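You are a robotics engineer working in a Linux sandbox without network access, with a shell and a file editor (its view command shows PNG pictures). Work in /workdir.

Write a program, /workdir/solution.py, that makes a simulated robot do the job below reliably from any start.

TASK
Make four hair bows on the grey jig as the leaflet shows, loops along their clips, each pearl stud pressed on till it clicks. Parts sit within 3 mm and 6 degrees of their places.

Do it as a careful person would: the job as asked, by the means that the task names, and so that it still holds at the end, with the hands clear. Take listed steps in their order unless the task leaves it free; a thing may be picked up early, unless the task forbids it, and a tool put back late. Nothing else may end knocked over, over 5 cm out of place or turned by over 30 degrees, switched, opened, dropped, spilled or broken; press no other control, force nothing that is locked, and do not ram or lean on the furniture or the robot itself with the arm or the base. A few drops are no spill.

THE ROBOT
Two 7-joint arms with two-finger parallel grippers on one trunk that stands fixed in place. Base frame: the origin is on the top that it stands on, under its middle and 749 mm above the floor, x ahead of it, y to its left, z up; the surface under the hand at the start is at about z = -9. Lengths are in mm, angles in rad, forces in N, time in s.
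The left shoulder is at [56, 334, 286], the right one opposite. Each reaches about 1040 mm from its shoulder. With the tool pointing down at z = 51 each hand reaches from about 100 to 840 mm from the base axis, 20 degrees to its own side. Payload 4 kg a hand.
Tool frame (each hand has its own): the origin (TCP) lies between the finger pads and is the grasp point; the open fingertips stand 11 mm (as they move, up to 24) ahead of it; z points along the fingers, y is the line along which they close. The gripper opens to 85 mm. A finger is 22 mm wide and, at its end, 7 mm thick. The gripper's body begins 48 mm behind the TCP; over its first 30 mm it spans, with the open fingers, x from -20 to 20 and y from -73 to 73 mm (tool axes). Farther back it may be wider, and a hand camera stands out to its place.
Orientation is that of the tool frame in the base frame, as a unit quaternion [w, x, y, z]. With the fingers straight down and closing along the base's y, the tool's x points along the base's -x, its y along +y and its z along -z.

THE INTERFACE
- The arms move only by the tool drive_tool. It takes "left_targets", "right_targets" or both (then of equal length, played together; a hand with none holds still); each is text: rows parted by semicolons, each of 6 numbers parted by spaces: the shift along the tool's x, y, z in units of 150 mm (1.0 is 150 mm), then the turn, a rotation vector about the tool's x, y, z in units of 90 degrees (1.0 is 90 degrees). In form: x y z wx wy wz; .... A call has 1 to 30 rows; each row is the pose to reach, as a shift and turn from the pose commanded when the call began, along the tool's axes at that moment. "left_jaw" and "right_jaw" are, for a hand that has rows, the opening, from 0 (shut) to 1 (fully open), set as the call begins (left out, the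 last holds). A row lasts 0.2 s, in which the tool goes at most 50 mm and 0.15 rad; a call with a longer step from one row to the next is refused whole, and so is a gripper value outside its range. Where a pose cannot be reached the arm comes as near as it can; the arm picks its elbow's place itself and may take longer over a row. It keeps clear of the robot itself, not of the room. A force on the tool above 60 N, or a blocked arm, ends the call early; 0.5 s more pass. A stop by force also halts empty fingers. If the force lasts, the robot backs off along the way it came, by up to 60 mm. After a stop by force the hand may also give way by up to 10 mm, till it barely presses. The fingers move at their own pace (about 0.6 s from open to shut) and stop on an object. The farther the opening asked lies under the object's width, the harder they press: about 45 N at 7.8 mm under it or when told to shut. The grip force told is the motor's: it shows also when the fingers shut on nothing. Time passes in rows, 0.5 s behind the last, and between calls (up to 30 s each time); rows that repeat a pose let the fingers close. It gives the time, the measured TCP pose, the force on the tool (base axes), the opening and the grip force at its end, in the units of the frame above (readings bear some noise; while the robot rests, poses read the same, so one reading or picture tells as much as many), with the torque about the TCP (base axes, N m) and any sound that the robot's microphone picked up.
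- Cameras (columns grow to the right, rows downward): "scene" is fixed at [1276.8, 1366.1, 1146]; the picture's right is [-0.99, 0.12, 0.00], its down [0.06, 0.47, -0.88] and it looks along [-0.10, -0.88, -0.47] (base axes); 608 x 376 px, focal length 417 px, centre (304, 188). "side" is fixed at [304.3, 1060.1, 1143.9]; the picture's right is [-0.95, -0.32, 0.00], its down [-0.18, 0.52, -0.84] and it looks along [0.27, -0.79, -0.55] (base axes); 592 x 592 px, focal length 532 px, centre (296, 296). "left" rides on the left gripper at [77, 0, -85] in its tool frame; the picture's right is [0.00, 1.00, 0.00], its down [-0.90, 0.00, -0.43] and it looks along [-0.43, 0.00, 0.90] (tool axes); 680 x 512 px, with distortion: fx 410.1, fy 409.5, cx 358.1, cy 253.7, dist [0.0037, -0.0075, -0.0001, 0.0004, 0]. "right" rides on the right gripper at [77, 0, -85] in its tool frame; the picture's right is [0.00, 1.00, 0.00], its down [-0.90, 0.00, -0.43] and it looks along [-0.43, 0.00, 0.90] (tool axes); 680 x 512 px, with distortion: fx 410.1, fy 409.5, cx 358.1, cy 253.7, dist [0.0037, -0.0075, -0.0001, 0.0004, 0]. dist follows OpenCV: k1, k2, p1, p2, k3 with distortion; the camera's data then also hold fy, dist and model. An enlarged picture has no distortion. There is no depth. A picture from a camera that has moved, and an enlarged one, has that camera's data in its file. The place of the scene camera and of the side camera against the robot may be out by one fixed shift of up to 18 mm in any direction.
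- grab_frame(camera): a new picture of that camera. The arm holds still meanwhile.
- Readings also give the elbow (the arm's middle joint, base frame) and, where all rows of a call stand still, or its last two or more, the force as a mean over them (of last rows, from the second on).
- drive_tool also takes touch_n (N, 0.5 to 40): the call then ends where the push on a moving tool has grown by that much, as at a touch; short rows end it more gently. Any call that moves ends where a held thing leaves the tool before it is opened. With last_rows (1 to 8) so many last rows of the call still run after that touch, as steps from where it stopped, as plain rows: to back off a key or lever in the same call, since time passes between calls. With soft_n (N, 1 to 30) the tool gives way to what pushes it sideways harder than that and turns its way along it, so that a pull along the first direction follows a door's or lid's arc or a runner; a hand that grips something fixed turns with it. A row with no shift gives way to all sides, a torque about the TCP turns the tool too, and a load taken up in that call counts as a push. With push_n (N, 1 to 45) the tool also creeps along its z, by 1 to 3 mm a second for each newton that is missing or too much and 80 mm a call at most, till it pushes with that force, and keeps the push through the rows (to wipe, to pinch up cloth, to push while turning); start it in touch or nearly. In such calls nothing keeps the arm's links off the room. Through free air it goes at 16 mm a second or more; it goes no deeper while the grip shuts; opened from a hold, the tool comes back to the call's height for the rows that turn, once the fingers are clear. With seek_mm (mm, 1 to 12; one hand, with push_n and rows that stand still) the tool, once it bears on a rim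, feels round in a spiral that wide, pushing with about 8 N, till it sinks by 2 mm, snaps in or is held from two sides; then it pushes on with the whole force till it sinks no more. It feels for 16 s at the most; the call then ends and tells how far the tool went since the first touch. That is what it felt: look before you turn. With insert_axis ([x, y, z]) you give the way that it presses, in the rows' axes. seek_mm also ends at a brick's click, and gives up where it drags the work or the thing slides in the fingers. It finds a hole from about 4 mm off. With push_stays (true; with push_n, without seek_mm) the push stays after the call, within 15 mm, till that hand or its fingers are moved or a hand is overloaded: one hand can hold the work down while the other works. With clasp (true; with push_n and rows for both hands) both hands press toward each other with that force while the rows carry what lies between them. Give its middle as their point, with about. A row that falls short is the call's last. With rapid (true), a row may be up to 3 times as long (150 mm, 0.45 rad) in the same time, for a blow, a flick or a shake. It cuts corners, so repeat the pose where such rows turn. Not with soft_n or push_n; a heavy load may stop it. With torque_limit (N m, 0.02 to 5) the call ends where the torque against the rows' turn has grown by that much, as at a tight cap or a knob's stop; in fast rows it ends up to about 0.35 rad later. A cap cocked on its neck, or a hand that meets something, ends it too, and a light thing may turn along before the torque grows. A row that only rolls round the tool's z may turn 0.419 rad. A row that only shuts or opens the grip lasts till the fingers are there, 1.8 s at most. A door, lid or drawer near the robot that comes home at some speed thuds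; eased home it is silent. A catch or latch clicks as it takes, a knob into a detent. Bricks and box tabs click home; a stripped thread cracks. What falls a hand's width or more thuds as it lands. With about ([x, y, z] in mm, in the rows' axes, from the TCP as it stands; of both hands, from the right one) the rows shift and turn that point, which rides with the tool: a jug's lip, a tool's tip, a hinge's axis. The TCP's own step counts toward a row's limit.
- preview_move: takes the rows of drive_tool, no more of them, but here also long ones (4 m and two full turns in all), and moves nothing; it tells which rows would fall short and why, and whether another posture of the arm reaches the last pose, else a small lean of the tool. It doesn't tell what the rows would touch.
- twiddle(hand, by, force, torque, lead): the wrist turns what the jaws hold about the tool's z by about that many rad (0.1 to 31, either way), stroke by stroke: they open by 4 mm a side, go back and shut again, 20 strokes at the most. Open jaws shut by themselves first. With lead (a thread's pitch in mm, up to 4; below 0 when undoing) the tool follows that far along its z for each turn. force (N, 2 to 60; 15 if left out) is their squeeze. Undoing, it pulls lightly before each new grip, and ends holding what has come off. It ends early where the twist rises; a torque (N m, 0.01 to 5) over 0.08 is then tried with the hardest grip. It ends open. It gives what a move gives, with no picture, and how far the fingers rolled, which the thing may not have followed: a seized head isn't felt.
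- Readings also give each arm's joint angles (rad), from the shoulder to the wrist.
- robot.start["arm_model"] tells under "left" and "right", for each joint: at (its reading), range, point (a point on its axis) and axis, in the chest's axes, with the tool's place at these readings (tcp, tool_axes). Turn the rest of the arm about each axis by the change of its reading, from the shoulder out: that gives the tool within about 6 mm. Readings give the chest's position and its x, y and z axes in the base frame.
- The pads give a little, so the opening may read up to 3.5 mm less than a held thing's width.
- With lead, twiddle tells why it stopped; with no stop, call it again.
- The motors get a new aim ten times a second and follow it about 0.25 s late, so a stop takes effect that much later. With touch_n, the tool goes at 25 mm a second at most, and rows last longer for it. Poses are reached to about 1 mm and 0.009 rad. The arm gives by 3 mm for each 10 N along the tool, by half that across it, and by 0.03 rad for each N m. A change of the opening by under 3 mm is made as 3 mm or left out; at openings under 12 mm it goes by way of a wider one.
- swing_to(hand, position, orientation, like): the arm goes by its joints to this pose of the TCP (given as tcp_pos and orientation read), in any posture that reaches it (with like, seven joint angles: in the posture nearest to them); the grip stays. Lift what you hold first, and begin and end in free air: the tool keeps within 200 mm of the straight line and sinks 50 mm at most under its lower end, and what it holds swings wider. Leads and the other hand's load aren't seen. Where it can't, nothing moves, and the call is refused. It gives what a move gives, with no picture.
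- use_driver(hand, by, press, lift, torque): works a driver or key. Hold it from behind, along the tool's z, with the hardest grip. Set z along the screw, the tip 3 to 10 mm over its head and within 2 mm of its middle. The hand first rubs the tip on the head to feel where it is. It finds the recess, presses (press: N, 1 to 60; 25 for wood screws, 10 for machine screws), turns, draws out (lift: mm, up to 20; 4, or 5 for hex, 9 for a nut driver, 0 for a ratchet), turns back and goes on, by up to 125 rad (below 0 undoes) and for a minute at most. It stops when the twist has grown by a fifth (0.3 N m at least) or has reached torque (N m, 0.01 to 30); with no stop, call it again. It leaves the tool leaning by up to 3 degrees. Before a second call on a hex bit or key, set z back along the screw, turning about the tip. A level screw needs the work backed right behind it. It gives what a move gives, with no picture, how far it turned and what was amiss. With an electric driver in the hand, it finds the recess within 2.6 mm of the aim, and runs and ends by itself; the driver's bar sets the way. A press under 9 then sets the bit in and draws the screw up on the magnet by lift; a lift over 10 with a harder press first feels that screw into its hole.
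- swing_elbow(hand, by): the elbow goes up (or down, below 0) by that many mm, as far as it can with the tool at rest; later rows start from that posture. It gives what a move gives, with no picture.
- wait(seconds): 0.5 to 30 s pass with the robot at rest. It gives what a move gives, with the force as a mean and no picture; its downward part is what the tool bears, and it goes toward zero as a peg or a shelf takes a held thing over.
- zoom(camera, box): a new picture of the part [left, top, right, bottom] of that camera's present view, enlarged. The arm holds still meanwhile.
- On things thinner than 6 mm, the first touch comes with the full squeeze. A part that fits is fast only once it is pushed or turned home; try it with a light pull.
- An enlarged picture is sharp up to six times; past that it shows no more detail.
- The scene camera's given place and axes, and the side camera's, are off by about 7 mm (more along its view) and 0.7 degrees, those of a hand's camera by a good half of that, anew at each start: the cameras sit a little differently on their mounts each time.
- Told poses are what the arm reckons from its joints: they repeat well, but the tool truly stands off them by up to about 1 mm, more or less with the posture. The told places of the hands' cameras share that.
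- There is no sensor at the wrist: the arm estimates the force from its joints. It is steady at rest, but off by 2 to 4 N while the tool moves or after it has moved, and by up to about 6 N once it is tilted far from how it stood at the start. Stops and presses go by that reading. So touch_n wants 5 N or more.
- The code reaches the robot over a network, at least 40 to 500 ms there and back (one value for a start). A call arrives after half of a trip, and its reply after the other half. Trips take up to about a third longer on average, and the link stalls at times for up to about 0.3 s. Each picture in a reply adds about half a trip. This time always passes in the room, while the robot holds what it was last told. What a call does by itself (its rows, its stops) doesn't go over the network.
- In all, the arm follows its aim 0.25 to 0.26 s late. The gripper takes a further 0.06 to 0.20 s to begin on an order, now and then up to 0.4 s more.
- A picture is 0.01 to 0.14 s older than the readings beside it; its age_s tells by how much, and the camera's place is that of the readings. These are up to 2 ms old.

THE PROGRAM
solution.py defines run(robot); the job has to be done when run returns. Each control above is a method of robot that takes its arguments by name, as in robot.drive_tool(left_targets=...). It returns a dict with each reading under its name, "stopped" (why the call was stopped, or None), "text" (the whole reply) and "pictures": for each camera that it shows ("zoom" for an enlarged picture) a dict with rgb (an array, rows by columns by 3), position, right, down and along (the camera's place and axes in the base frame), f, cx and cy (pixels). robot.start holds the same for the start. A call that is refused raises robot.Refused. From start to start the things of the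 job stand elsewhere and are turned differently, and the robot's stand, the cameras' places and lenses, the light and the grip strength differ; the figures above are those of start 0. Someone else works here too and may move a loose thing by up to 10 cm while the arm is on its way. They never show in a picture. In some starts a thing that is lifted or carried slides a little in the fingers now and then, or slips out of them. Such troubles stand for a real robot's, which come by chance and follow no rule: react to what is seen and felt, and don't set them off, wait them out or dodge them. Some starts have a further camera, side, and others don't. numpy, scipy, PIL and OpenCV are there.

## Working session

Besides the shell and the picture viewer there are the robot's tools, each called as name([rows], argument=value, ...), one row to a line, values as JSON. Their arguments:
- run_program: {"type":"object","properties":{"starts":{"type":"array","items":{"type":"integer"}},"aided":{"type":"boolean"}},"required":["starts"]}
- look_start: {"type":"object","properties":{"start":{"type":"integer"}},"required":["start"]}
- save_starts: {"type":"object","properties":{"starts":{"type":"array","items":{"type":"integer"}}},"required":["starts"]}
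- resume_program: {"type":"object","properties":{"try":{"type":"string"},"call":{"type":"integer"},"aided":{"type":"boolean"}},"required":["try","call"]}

Start 0 reads:
time: 0.0
left_tcp_pos: [454.6, 299.1, 330.1]
left_orientation: [0.002, 0.001, 1.0, 0.0]
left_force: [0.0, 0.0, 0.0]
left_wrist_torque: [0.0, 0.0, 0.0]
left_opening: 85.2
left_grasp_force: 0.1
left_joint angles: [-0.745, 0.443, -1.237, 1.525, 0.421, 1.466, 2.639]
left_elbow: [182.1, 456.2, 668.0]
right_tcp_pos: [452.4, -83.1, 325.5]
right_orientation: [0.0, 0.001, 1.0, 0.0]
right_force: [0.0, 0.0, 0.0]
right_wrist_torque: [0.0, 0.0, 0.0]
right_opening: 85.2
right_grasp_force: 0.1
right_joint angles: [0.316, 0.4, -0.377, 1.328, 0.145, 1.442, 2.456]
right_elbow: [214.8, -285.2, 674.0]
chest position: [0.1, 0.1, 285.7]
chest axes: [[1.0, -0.0004, 0.0], [0.0004, 1.0, 0.0], [0.0, 0.0, 1.0]]
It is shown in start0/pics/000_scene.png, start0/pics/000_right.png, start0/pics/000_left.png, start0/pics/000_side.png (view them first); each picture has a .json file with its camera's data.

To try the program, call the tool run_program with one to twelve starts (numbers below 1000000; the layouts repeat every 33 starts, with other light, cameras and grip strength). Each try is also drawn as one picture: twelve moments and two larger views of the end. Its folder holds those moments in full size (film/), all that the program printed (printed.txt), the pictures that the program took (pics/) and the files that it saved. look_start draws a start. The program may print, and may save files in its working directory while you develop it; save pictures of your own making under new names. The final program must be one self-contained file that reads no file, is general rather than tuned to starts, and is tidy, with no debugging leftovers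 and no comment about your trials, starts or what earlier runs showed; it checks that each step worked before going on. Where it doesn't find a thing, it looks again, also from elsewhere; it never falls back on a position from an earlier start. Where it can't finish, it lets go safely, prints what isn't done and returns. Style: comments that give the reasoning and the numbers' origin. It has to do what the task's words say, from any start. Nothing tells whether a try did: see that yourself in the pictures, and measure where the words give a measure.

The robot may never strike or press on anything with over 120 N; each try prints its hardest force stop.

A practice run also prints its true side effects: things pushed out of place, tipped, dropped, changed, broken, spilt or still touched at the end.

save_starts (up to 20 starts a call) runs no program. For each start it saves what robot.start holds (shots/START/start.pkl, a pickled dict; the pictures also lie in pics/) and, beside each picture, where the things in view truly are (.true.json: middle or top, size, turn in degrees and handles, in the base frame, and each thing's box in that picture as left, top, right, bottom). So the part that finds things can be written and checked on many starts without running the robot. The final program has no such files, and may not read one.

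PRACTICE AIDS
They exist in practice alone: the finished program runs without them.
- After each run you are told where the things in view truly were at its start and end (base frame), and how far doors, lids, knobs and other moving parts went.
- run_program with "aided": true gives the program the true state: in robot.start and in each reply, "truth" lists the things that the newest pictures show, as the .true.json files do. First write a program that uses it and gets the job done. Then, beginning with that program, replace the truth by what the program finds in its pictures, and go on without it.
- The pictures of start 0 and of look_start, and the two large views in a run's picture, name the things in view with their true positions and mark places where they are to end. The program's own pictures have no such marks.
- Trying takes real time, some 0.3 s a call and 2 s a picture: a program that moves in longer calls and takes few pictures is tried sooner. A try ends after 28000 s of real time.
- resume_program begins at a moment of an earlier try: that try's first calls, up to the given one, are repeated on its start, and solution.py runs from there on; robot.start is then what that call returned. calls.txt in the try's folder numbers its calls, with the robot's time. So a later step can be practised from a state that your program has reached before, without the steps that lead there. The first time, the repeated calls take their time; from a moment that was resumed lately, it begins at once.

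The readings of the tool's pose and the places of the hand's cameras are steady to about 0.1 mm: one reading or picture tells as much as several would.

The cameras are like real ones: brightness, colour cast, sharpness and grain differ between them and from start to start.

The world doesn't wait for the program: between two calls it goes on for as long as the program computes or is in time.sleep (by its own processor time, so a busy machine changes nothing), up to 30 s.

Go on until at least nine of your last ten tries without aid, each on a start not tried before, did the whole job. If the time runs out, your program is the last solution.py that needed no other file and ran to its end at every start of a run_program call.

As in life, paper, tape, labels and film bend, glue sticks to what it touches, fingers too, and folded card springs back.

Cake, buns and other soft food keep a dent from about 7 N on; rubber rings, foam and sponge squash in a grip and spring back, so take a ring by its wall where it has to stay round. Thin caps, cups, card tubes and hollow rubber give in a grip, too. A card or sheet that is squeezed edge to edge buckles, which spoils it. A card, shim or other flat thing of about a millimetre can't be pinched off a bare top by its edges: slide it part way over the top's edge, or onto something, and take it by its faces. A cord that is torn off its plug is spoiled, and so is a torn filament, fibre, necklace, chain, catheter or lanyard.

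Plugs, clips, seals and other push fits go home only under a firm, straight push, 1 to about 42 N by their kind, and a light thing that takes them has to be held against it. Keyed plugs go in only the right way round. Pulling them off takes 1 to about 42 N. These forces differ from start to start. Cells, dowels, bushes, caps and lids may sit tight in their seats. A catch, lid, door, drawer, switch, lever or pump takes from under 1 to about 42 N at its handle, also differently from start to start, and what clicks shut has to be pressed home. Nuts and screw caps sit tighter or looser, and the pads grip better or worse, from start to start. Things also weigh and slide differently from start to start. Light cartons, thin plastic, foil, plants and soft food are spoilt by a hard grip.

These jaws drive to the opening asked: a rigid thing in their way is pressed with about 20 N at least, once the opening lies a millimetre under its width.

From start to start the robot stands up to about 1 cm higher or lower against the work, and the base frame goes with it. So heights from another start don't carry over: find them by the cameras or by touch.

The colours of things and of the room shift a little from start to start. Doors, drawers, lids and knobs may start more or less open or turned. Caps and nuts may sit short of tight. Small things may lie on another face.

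```bash
cd /workdir && ls -laR . | head -50 && for f in start0/pics/*.json; do echo $f; cat $f; echo; done; nproc; free -g
```

```text
.:
total 16
drwxr-xr-x  4 agent agent 4096 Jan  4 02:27 .
drwxr-xr-x 22 root  root  4096 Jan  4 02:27 ..
drwxr-xr-x  2 agent agent 4096 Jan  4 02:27 pics
drwxr-xr-x  3 agent agent 4096 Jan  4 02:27 start0

./pics:
total 8
drwxr-xr-x 2 agent agent 4096 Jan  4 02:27 .
drwxr-xr-x 4 agent agent 4096 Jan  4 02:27 ..

./start0:
total 12
drwxr-xr-x 3 agent agent 4096 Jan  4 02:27 .
drwxr-xr-x 4 agent agent 4096 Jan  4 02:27 ..
drwxr-xr-x 2 agent agent 4096 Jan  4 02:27 pics

./start0/pics:
total 1808
drwxr-xr-x 2 agent agent   4096 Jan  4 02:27 .
drwxr-xr-x 3 agent agent   4096 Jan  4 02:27 ..
-rw-r--r-- 1 agent agent    271 Jan  1  1970 000_left.json
-rw-r--r-- 1 agent agent 426068 Jan  1  1970 000_left.png
-rw-r--r-- 1 agent agent    273 Jan  1  1970 000_right.json
-rw-r--r-- 1 agent agent 492101 Jan  1  1970 000_right.png
-rw-r--r-- 1 agent agent    196 Jan  1  1970 000_scene.json
-rw-r--r-- 1 agent agent 369590 Jan  1  1970 000_scene.png
-rw-r--r-- 1 agent agent    195 Jan  1  1970 000_side.json
-rw-r--r-- 1 agent agent 526808 Jan  1  1970 000_side.png
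start0/pics/000_left.json
{"position": [378.3, 298.7, 415.0], "right": [0.0036, 1.0, -0.0008], "down": [0.901, -0.0029, 0.4338], "along": [0.4338, -0.0024, -0.901], "f": 410.1, "cx": 358.1, "cy": 253.7, "fy": 409.5, "dist": [0.0037, -0.0075, -0.0001, 0.0004, 0], "model": "radial", "age_s": 0.026}
start0/pics/000_right.json
{"position": [376.1, -82.2, 410.6], "right": [0.0028, 1.0, -0.0001], "down": [0.9027, -0.0025, 0.4304], "along": [0.4304, -0.0013, -0.9027], "f": 410.1, "cx": 358.1, "cy": 253.7, "fy": 409.5, "dist": [0.0037, -0.0075, -0.0001, 0.0004, 0], "model": "radial", "age_s": 0.024}
start0/pics/000_scene.json
{"position": [1276.8, 1366.1, 1146.0], "right": [-0.993, 0.1184, 0.0], "down": [0.0555, 0.4651, -0.8835], "along": [-0.1047, -0.8773, -0.4684], "f": 417.3, "cx": 304.0, "cy": 188.0, "age_s": 0.08}
start0/pics/000_side.json
{"position": [304.3, 1060.1, 1143.9], "right": [-0.9475, -0.3198, 0.0], "down": [-0.1755, 0.52, -0.8359], "along": [0.2674, -0.792, -0.5488], "f": 532.5, "cx": 296.0, "cy": 296.0, "age_s": 0.061}
2
               total        used        free      shared  buff/cache   available
Mem:               3           0           3           0           0           3
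Swap:              0           0           0
```

View /workdir/start0/pics/000_scene.png

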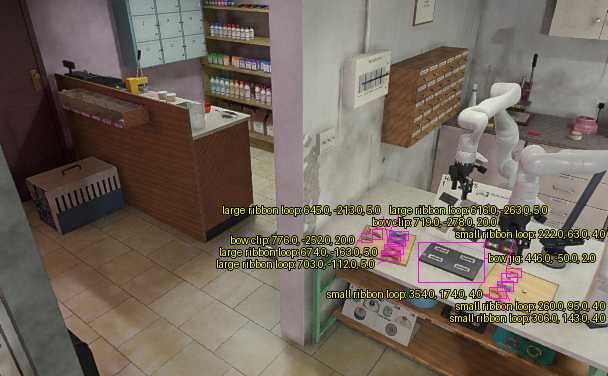

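View /workdir/start0/pics/000_right.png

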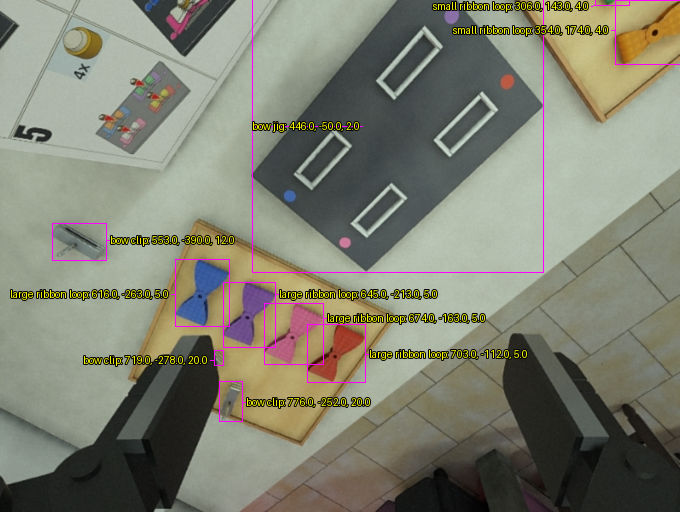

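View /workdir/start0/pics/000_left.png

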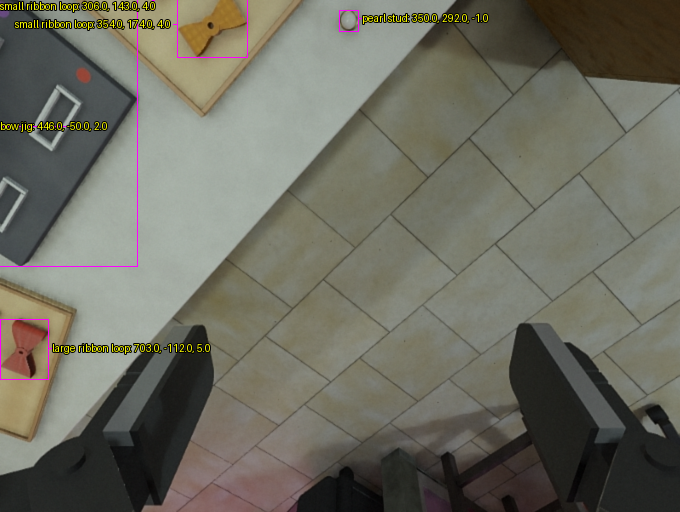

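View /workdir/start0/pics/000_side.png

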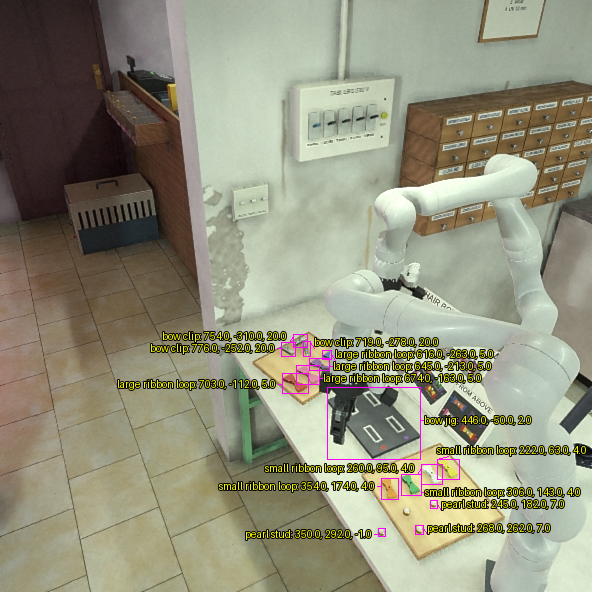

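save_starts(starts=[0,1,2,3,4,5,6,7,8,9,10,11,12,13,14,15,16,17,18,19])

```text
shots/0: start.pkl, pics/000_scene.true.json, pics/000_right.true.json, pics/000_left.true.json, pics/000_side.true.json
shots/1: start.pkl, pics/000_scene.true.json, pics/000_right.true.json, pics/000_left.true.json, pics/000_side.true.json
shots/2: start.pkl, pics/000_scene.true.json, pics/000_right.true.json, pics/000_left.true.json, pics/000_side.true.json
shots/3: start.pkl, pics/000_scene.true.json, pics/000_right.true.json, pics/000_left.true.json, pics/000_side.true.json
shots/4: start.pkl, pics/000_scene.true.json, pics/000_right.true.json, pics/000_left.true.json, pics/000_side.true.json
shots/5: start.pkl, pics/000_scene.true.json, pics/000_right.true.json, pics/000_left.true.json, pics/000_side.true.json
shots/6: start.pkl, pics/000_scene.true.json, pics/000_right.true.json, pics/000_left.true.json, pics/000_side.true.json
shots/7: start.pkl, pics/000_scene.true.json, pics/000_right.true.json, pics/000_left.true.json, pics/000_side.true.json
shots/8: start.pkl, pics/000_scene.true.json, pics/000_right.true.json, pics/000_left.true.json, pics/000_side.true.json
shots/9: start.pkl, pics/000_scene.true.json, pics/000_right.true.json, pics/000_left.true.json, pics/000_side.true.json
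shots/10: start.pkl, pics/000_scene.true.json, pics/000_right.true.json, pics/000_left.true.json, pics/000_side.true.json
shots/11: start.pkl, pics/000_scene.true.json, pics/000_right.true.json, pics/000_left.true.json, pics/000_side.true.json
shots/12: start.pkl, pics/000_scene.true.json, pics/000_right.true.json, pics/000_left.true.json, pics/000_side.true.json
shots/13: start.pkl, pics/000_scene.true.json, pics/000_right.true.json, pics/000_left.true.json, pics/000_side.true.json
shots/14: start.pkl, pics/000_scene.true.json, pics/000_right.true.json, pics/000_left.true.json, pics/000_side.true.json
shots/15: start.pkl, pics/000_scene.true.json, pics/000_right.true.json, pics/000_left.true.json, pics/000_side.true.json
shots/16: start.pkl, pics/000_scene.true.json, pics/000_right.true.json, pics/000_left.true.json, pics/000_side.true.json
shots/17: start.pkl, pics/000_scene.true.json, pics/000_right.true.json, pics/000_left.true.json, pics/000_side.true.json
shots/18: start.pkl, pics/000_scene.true.json, pics/000_right.true.json, pics/000_left.true.json, pics/000_side.true.json
shots/19: start.pkl, pics/000_scene.true.json, pics/000_right.true.json, pics/000_left.true.json, pics/000_side.true.json
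```

```bash
cd /workdir && ls -R shots/0 shots/1; for f in shots/0/pics/*.true.json; do echo $f; cat $f; echo; done; python3 -c "
import pickle
s=pickle.load(open('shots/0/start.pkl','rb'))
for k,v in s.items():
    if k=='pictures':
        for c,p in v.items(): print(c,{a:(b if a!='rgb' else b.shape) for a,b in p.items()})
    else: print(k,v)
"; python3 -V; pip list 2>/dev/null
```

```text
shots/0:
pics
start.pkl

shots/0/pics:
000_left.json
000_left.png
000_left.true.json
000_right.json
000_right.png
000_right.true.json
000_scene.json
000_scene.png
000_scene.true.json
000_side.json
000_side.png
000_side.true.json

shots/1:
pics
start.pkl

shots/1/pics:
000_left.json
000_left.png
000_left.true.json
000_right.json
000_right.png
000_right.true.json
000_scene.json
000_scene.png
000_scene.true.json
000_side.json
000_side.png
000_side.true.json
shots/0/pics/000_left.true.json
{"time_s": 0.0, "things": [{"name": "bow jig", "centre": [446.0, -50.0, 2.0], "size": [240.0, 160.0, 21.0], "yaw": 137.0, "tilt": 0, "foot_top_z": [-9.0, 12.0], "box": [-2, -17, 137, 266]}, {"name": "bow clip", "centre": [553.0, -390.0, 12.0], "size": [50.0, 14.0, 41.0], "yaw": -128.0, "tilt": 0, "foot_top_z": [-9.0, 32.0]}, {"name": "large ribbon loop", "centre": [674.0, -163.0, 5.0], "size": [82.0, 36.0, 11.0], "yaw": 147.0, "tilt": 0, "foot_top_z": [-1.0, 10.0]}, {"name": "small ribbon loop", "centre": [260.0, 95.0, 4.0], "size": [56.0, 25.0, 10.0], "yaw": 134.0, "tilt": 0, "foot_top_z": [-1.0, 9.0]}, {"name": "bow clip", "centre": [719.0, -278.0, 20.0], "size": [50.0, 14.0, 41.0], "yaw": 123.0, "tilt": 0, "foot_top_z": [-1.0, 40.0]}, {"name": "large ribbon loop", "centre": [703.0, -112.0, 5.0], "size": [82.0, 36.0, 11.0], "yaw": 149.0, "tilt": 0, "foot_top_z": [-1.0, 10.0], "box": [0, 319, 48, 379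]}, {"name": "small ribbon loop", "centre": [222.0, 63.0, 4.0], "size": [56.0, 25.0, 10.0], "yaw": 135.0, "tilt": 0, "foot_top_z": [-1.0, 9.0]}, {"name": "bow clip", "centre": [776.0, -252.0, 20.0], "size": [50.0, 14.0, 41.0], "yaw": -24.0, "tilt": 0, "foot_top_z": [-1.0, 40.0]}, {"name": "large ribbon loop", "centre": [616.0, -263.0, 5.0], "size": [82.0, 36.0, 11.0], "yaw": 151.0, "tilt": 0, "foot_top_z": [-1.0, 10.0]}, {"name": "small ribbon loop", "centre": [354.0, 174.0, 4.0], "size": [56.0, 25.0, 10.0], "yaw": -60.0, "tilt": 0, "foot_top_z": [-1.0, 9.0], "box": [177, -8, 247, 57]}, {"name": "bow clip", "centre": [754.0, -310.0, 20.0], "size": [50.0, 14.0, 41.0], "yaw": -122.0, "tilt": 0, "foot_top_z": [-1.0, 40.0]}, {"name": "large ribbon loop", "centre": [645.0, -213.0, 5.0], "size": [82.0, 36.0, 11.0], "yaw": 153.0, "tilt": 0, "foot_top_z": [-1.0, 10.0]}, {"name": "small ribbon loop", "centre": [306.0, 143.0, 4.0], "size": [56.0, 25.0, 10.0], "yaw": 129.0, "tilt": 0, "foot_top_z": [-1.0, 9.0], "box": [142, -18, 167, -2]}, {"name": "pearl stud", "centre": [245.0, 182.0, 7.0], "size": [16.0, 16.0, 15.0], "yaw": 168.0, "tilt": 0, "foot_top_z": [-1.0, 15.0]}, {"name": "pearl stud", "centre": [350.0, 292.0, -1.0], "size": [16.0, 16.0, 15.0], "yaw": -150.0, "tilt": 0, "foot_top_z": [-9.0, 7.0], "box": [339, 10, 358, 31]}, {"name": "pearl stud", "centre": [268.0, 262.0, 7.0], "size": [16.0, 16.0, 15.0], "yaw": 157.0, "tilt": 0, "foot_top_z": [-1.0, 15.0]}]}
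shots/0/pics/000_right.true.json
{"time_s": 0.0, "things": [{"name": "bow jig", "centre": [446.0, -50.0, 2.0], "size": [240.0, 160.0, 21.0], "yaw": 137.0, "tilt": 0, "foot_top_z": [-9.0, 12.0], "box": [252, -19, 543, 272]}, {"name": "bow clip", "centre": [553.0, -390.0, 12.0], "size": [50.0, 14.0, 41.0], "yaw": -128.0, "tilt": 0, "foot_top_z": [-9.0, 32.0], "box": [52, 223, 106, 260]}, {"name": "large ribbon loop", "centre": [674.0, -163.0, 5.0], "size": [82.0, 36.0, 11.0], "yaw": 147.0, "tilt": 0, "foot_top_z": [-1.0, 10.0], "box": [264, 303, 323, 364]}, {"name": "small ribbon loop", "centre": [260.0, 95.0, 4.0], "size": [56.0, 25.0, 10.0], "yaw": 134.0, "tilt": 0, "foot_top_z": [-1.0, 9.0]}, {"name": "bow clip", "centre": [719.0, -278.0, 20.0], "size": [50.0, 14.0, 41.0], "yaw": 123.0, "tilt": 0, "foot_top_z": [-1.0, 40.0], "box": [214, 350, 223, 365]}, {"name": "large ribbon loop", "centre": [703.0, -112.0, 5.0], "size": [82.0, 36.0, 11.0], "yaw": 149.0, "tilt": 0, "foot_top_z": [-1.0, 10.0], "box": [307, 324, 365, 382]}, {"name": "small ribbon loop", "centre": [222.0, 63.0, 4.0], "size": [56.0, 25.0, 10.0], "yaw": 135.0, "tilt": 0, "foot_top_z": [-1.0, 9.0]}, {"name": "bow clip", "centre": [776.0, -252.0, 20.0], "size": [50.0, 14.0, 41.0], "yaw": -24.0, "tilt": 0, "foot_top_z": [-1.0, 40.0], "box": [219, 381, 242, 421]}, {"name": "large ribbon loop", "centre": [616.0, -263.0, 5.0], "size": [82.0, 36.0, 11.0], "yaw": 151.0, "tilt": 0, "foot_top_z": [-1.0, 10.0], "box": [175, 259, 229, 326]}, {"name": "small ribbon loop", "centre": [354.0, 174.0, 4.0], "size": [56.0, 25.0, 10.0], "yaw": -60.0, "tilt": 0, "foot_top_z": [-1.0, 9.0], "box": [615, 0, 688, 64]}, {"name": "bow clip", "centre": [754.0, -310.0, 20.0], "size": [50.0, 14.0, 41.0], "yaw": -122.0, "tilt": 0, "foot_top_z":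 [-1.0, 40.0]}, {"name": "large ribbon loop", "centre": [645.0, -213.0, 5.0], "size": [82.0, 36.0, 11.0], "yaw": 153.0, "tilt": 0, "foot_top_z": [-1.0, 10.0], "box": [223, 282, 275, 347]}, {"name": "small ribbon loop", "centre": [306.0, 143.0, 4.0], "size": [56.0, 25.0, 10.0], "yaw": 129.0, "tilt": 0, "foot_top_z": [-1.0, 9.0], "box": [595, -18, 629, 5]}, {"name": "pearl stud", "centre": [245.0, 182.0, 7.0], "size": [16.0, 16.0, 15.0], "yaw": 168.0, "tilt": 0, "foot_top_z": [-1.0, 15.0]}, {"name": "pearl stud", "centre": [350.0, 292.0, -1.0], "size": [16.0, 16.0, 15.0], "yaw": -150.0, "tilt": 0, "foot_top_z": [-9.0, 7.0]}, {"name": "pearl stud", "centre": [268.0, 262.0, 7.0], "size": [16.0, 16.0, 15.0], "yaw": 157.0, "tilt": 0, "foot_top_z": [-1.0, 15.0]}]}
shots/0/pics/000_scene.true.json
{"time_s": 0.0, "things": [{"name": "bow jig", "centre": [446.0, -50.0, 2.0], "size": [240.0, 160.0, 21.0], "yaw": 137.0, "tilt": 0, "foot_top_z": [-9.0, 12.0], "box": [418, 242, 484, 282]}, {"name": "bow clip", "centre": [553.0, -390.0, 12.0], "size": [50.0, 14.0, 41.0], "yaw": -128.0, "tilt": 0, "foot_top_z": [-9.0, 32.0]}, {"name": "large ribbon loop", "centre": [674.0, -163.0, 5.0], "size": [82.0, 36.0, 11.0], "yaw": 147.0, "tilt": 0, "foot_top_z": [-1.0, 10.0], "box": [384, 244, 403, 254]}, {"name": "small ribbon loop", "centre": [260.0, 95.0, 4.0], "size": [56.0, 25.0, 10.0], "yaw": 134.0, "tilt": 0, "foot_top_z": [-1.0, 9.0], "box": [501, 273, 517, 282]}, {"name": "bow clip", "centre": [719.0, -278.0, 20.0], "size": [50.0, 14.0, 41.0], "yaw": 123.0, "tilt": 0, "foot_top_z": [-1.0, 40.0], "box": [372, 229, 382, 239]}, {"name": "large ribbon loop", "centre": [703.0, -112.0, 5.0], "size": [82.0, 36.0, 11.0], "yaw": 149.0, "tilt": 0, "foot_top_z": [-1.0, 10.0], "box": [381, 250, 400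, 261]}, {"name": "small ribbon loop", "centre": [222.0, 63.0, 4.0], "size": [56.0, 25.0, 10.0], "yaw": 135.0, "tilt": 0, "foot_top_z": [-1.0, 9.0], "box": [506, 268, 521, 277]}, {"name": "bow clip", "centre": [776.0, -252.0, 20.0], "size": [50.0, 14.0, 41.0], "yaw": -24.0, "tilt": 0, "foot_top_z": [-1.0, 40.0], "box": [361, 233, 372, 242]}, {"name": "large ribbon loop", "centre": [616.0, -263.0, 5.0], "size": [82.0, 36.0, 11.0], "yaw": 151.0, "tilt": 0, "foot_top_z": [-1.0, 10.0], "box": [389, 231, 408, 240]}, {"name": "small ribbon loop", "centre": [354.0, 174.0, 4.0], "size": [56.0, 25.0, 10.0], "yaw": -60.0, "tilt": 0, "foot_top_z": [-1.0, 9.0], "box": [489, 287, 506, 298]}, {"name": "bow clip", "centre": [754.0, -310.0, 20.0], "size": [50.0, 14.0, 41.0], "yaw": -122.0, "tilt": 0, "foot_top_z": [-1.0, 40.0]}, {"name": "large ribbon loop", "centre": [645.0, -213.0, 5.0], "size": [82.0, 36.0, 11.0], "yaw": 153.0, "tilt": 0, "foot_top_z": [-1.0, 10.0], "box": [387, 237, 405, 246]}, {"name": "small ribbon loop", "centre": [306.0, 143.0, 4.0], "size": [56.0, 25.0, 10.0], "yaw": 129.0, "tilt": 0, "foot_top_z": [-1.0, 9.0], "box": [497, 281, 513, 291]}, {"name": "pearl stud", "centre": [245.0, 182.0, 7.0], "size": [16.0, 16.0, 15.0], "yaw": 168.0, "tilt": 0, "foot_top_z": [-1.0, 15.0]}, {"name": "pearl stud", "centre": [350.0, 292.0, -1.0], "size": [16.0, 16.0, 15.0], "yaw": -150.0, "tilt": 0, "foot_top_z": [-9.0, 7.0]}, {"name": "pearl stud", "centre": [268.0, 262.0, 7.0], "size": [16.0, 16.0, 15.0], "yaw": 157.0, "tilt": 0, "foot_top_z": [-1.0, 15.0]}]}
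shots/0/pics/000_side.true.json
{"time_s": 0.0, "things": [{"name": "bow jig", "centre": [446.0, -50.0, 2.0], "size": [240.0, 160.0, 21.0], "yaw": 137.0, "tilt": 0, "foot_top_z": [-9.0, 12.0], "box": [327, 387, 420, 459]}, {"name": "bow clip", "centre": [553.0, -390.0, 12.0], "size": [50.0, 14.0, 41.0], "yaw": -128.0, "tilt": 0, "foot_top_z": [-9.0, 32.0]}, {"name": "large ribbon loop", "centre": [674.0, -163.0, 5.0], "size": [82.0, 36.0, 11.0], "yaw": 147.0, "tilt": 0, "foot_top_z": [-1.0, 10.0], "box": [296, 365, 319, 384]}, {"name": "small ribbon loop", "centre": [260.0, 95.0, 4.0], "size": [56.0, 25.0, 10.0], "yaw": 134.0, "tilt": 0, "foot_top_z": [-1.0, 9.0], "box": [421, 464, 442, 484]}, {"name": "bow clip", "centre": [719.0, -278.0, 20.0], "size": [50.0, 14.0, 41.0], "yaw": 123.0, "tilt": 0, "foot_top_z": [-1.0, 40.0], "box": [303, 341, 310, 356]}, {"name": "large ribbon loop", "centre": [703.0, -112.0, 5.0], "size": [82.0, 36.0, 11.0], "yaw": 149.0, "tilt": 0, "foot_top_z": [-1.0, 10.0], "box": [282, 373, 308, 393]}, {"name": "small ribbon loop", "centre": [222.0, 63.0, 4.0], "size": [56.0, 25.0, 10.0], "yaw": 135.0, "tilt": 0, "foot_top_z": [-1.0, 9.0], "box": [437, 459, 459, 479]}, {"name": "bow clip", "centre": [776.0, -252.0, 20.0], "size": [50.0, 14.0, 41.0], "yaw": -24.0, "tilt": 0, "foot_top_z": [-1.0, 40.0], "box": [281, 342, 295, 356]}, {"name": "large ribbon loop", "centre": [616.0, -263.0, 5.0], "size": [82.0, 36.0, 11.0], "yaw": 151.0, "tilt": 0, "foot_top_z": [-1.0, 10.0], "box": [322, 350, 331, 359]}, {"name": "small ribbon loop", "centre": [354.0, 174.0, 4.0], "size": [56.0, 25.0, 10.0], "yaw": -60.0, "tilt": 0, "foot_top_z": [-1.0, 9.0], "box": [381, 478, 398, 499]}, {"name": "bow clip", "centre": [754.0, -310.0, 20.0], "size": [50.0, 14.0, 41.0],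 "yaw": -122.0, "tilt": 0, "foot_top_z": [-1.0, 40.0], "box": [293, 334, 307, 347]}, {"name": "large ribbon loop", "centre": [645.0, -213.0, 5.0], "size": [82.0, 36.0, 11.0], "yaw": 153.0, "tilt": 0, "foot_top_z": [-1.0, 10.0], "box": [309, 358, 329, 370]}, {"name": "small ribbon loop", "centre": [306.0, 143.0, 4.0], "size": [56.0, 25.0, 10.0], "yaw": 129.0, "tilt": 0, "foot_top_z": [-1.0, 9.0], "box": [401, 474, 421, 495]}, {"name": "pearl stud", "centre": [245.0, 182.0, 7.0], "size": [16.0, 16.0, 15.0], "yaw": 168.0, "tilt": 0, "foot_top_z": [-1.0, 15.0], "box": [430, 500, 437, 508]}, {"name": "pearl stud", "centre": [350.0, 292.0, -1.0], "size": [16.0, 16.0, 15.0], "yaw": -150.0, "tilt": 0, "foot_top_z": [-9.0, 7.0], "box": [378, 528, 385, 536]}, {"name": "pearl stud", "centre": [268.0, 262.0, 7.0], "size": [16.0, 16.0, 15.0], "yaw": 157.0, "tilt": 0, "foot_top_z": [-1.0, 15.0], "box": [415, 525, 423, 534]}]}
stopped None
text time: 0.0
left_tcp_pos: [454.6, 299.1, 330.1]
left_orientation: [0.002, 0.001, 1.0, 0.0]
left_force: [0.0, 0.0, 0.0]
left_wrist_torque: [0.0, 0.0, 0.0]
left_opening: 85.2
left_grasp_force: 0.1
left_joint angles: [-0.745, 0.443, -1.237, 1.525, 0.421, 1.466, 2.639]
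left_elbow: [182.1, 456.2, 668.0]
right_tcp_pos: [452.4, -83.1, 325.5]
right_orientation: [0.0, 0.001, 1.0, 0.0]
right_force: [0.0, 0.0, 0.0]
right_wrist_torque: [0.0, 0.0, 0.0]
right_opening: 85.2
right_grasp_force: 0.1
right_joint angles: [0.316, 0.4, -0.377, 1.328, 0.145, 1.442, 2.456]
right_elbow: [214.8, -285.2, 674.0]
chest position: [0.1, 0.1, 285.7]
chest axes: [[1.0, -0.0004, 0.0], [0.0004, 1.0, 0.0], [0.0, 0.0, 1.0]]
time 0.0
left_tcp_pos [454.6, 299.1, 330.1]
left_orientation [0.002, 0.001, 1.0, 0.0]
left_force [0.0, 0.0, 0.0]
left_wrist_torque [0.0, 0.0, 0.0]
left_opening 85.2
left_grasp_force 0.1
left_joint angles [-0.745, 0.443, -1.237, 1.525, 0.421, 1.466, 2.639]
left_elbow [182.1, 456.2, 668.0]
right_tcp_pos [452.4, -83.1, 325.5]
right_orientation [0.0, 0.001, 1.0, 0.0]
right_force [0.0, 0.0, 0.0]
right_wrist_torque [0.0, 0.0, 0.0]
right_opening 85.2
right_grasp_force 0.1
right_joint angles [0.316, 0.4, -0.377, 1.328, 0.145, 1.442, 2.456]
right_elbow [214.8, -285.2, 674.0]
chest position [0.1, 0.1, 285.7]
chest axes [[1.0, -0.0004, 0.0], [0.0004, 1.0, 0.0], [0.0, 0.0, 1.0]]
scene {'position': array([1276.8, 1366.1, 1146. ]), 'right': array([-0.993 ,  0.1184,  0.    ]), 'down': array([ 0.0555,  0.4651, -0.8835]), 'along': array([-0.1047, -0.8773, -0.4684]), 'f': 417.3, 'cx': 304.0, 'cy': 188.0, 'age_s': 0.08, 'rgb': (376, 608, 3)}
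right {'position': array([376.1, -82.2, 410.6]), 'right': array([ 2.8e-03,  1.0e+00, -1.0e-04]), 'down': array([ 0.9027, -0.0025,  0.4304]), 'along': array([ 0.4304, -0.0013, -0.9027]), 'f': 410.1, 'cx': 358.1, 'cy': 253.7, 'fy': 409.5, 'dist': array([ 0.0037, -0.0075, -0.0001,  0.0004,  0.    ]), 'model': 'radial', 'age_s': 0.024, 'rgb': (512, 680, 3)}
left {'position': array([378.3, 298.7, 415. ]), 'right': array([ 3.6e-03,  1.0e+00, -8.0e-04]), 'down': array([ 0.901 , -0.0029,  0.4338]), 'along': array([ 0.4338, -0.0024, -0.901 ]), 'f': 410.1, 'cx': 358.1, 'cy': 253.7, 'fy': 409.5, 'dist': array([ 0.0037, -0.0075, -0.0001,  0.0004,  0.    ]), 'model': 'radial', 'age_s': 0.026, 'rgb': (512, 680, 3)}
side {'position': array([ 304.3, 1060.1, 1143.9]), 'right': array([-0.9475, -0.3198,  0.    ]), 'down': array([-0.1755,  0.52  , -0.8359]), 'along': array([ 0.2674, -0.792 , -0.5488]), 'f': 532.5, 'cx': 296.0, 'cy': 296.0, 'age_s': 0.061, 'rgb': (592, 592, 3)}
arm_model {'left': {'at': [-0.74526, 0.44366, -1.23709, 1.52594, 0.42115, 1.46677, 2.63929], 'range': [[-3.05433, 3.05433], [-2.19911, 2.19911], [-3.05433, 3.05433], [0.03491, 2.53073], [-3.05433, 3.05433], [-2.04204, 2.04204], [-3.05433, 3.05433]], 'point': [[60.0, 330.0, -128.3], [56.4, 333.9, 0.0], [118.4, 399.9, 190.0], [182.2, 455.9, 382.6], [361.2, 350.6, 364.4], [453.5, 299.6, 353.8], [454.1, 299.3, 186.4]], 'axis': [[0.0, 0.0, -1.0], [-0.6782, 0.7349, 0.0], [0.3154, 0.2911, 0.9032], [0.405, 0.8194, -0.4056], [0.8715, -0.4802, -0.0999], [0.4827, 0.8758, 0.0014], [0.0042, -0.0007, -1.0]], 'slides': [False, False, False, False, False, False, False], 'tcp': [454.7, 299.2, 44.3], 'tool_axes': [[-1.0, 0.0015, -0.0042], [0.0015, 1.0, -0.0007], [0.0042, -0.0007, -1.0]]}, 'right': {'at': [0.31643, 0.39881, -0.37734, 1.3275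, 0.14504, 1.44182, 2.4555], 'range': [[-3.05433, 3.05433], [-2.19911, 2.19911], [-3.05433, 3.05433], [0.03491, 2.53073], [-3.05433, 3.05433], [-2.04204, 2.04204], [-3.05433, 3.05433]], 'point': [[60.0, -330.0, -128.3], [61.7, -335.1, 0.0], [141.3, -315.7, 193.9], [215.1, -285.4, 388.7], [371.2, -149.6, 362.8], [452.4, -83.0, 349.2], [452.4, -82.8, 181.8]], 'axis': [[0.0, 0.0, 1.0], [-0.3112, 0.9504, 0.0], [-0.3691, -0.1209, -0.9215], [-0.6119, 0.7779, 0.1431], [-0.7679, -0.6276, 0.1284], [-0.6329, 0.7742, -0.0002], [-0.0003, 0.0, 1.0]], 'slides': [False, False, False, False, False, False, False], 'tcp': [452.4, -82.8, 39.7], 'tool_axes': [[-1.0, 0.0007, -0.0003], [0.0007, 1.0, 0.0], [0.0003, 0.0, -1.0]]}}
Python 3.13.15
```

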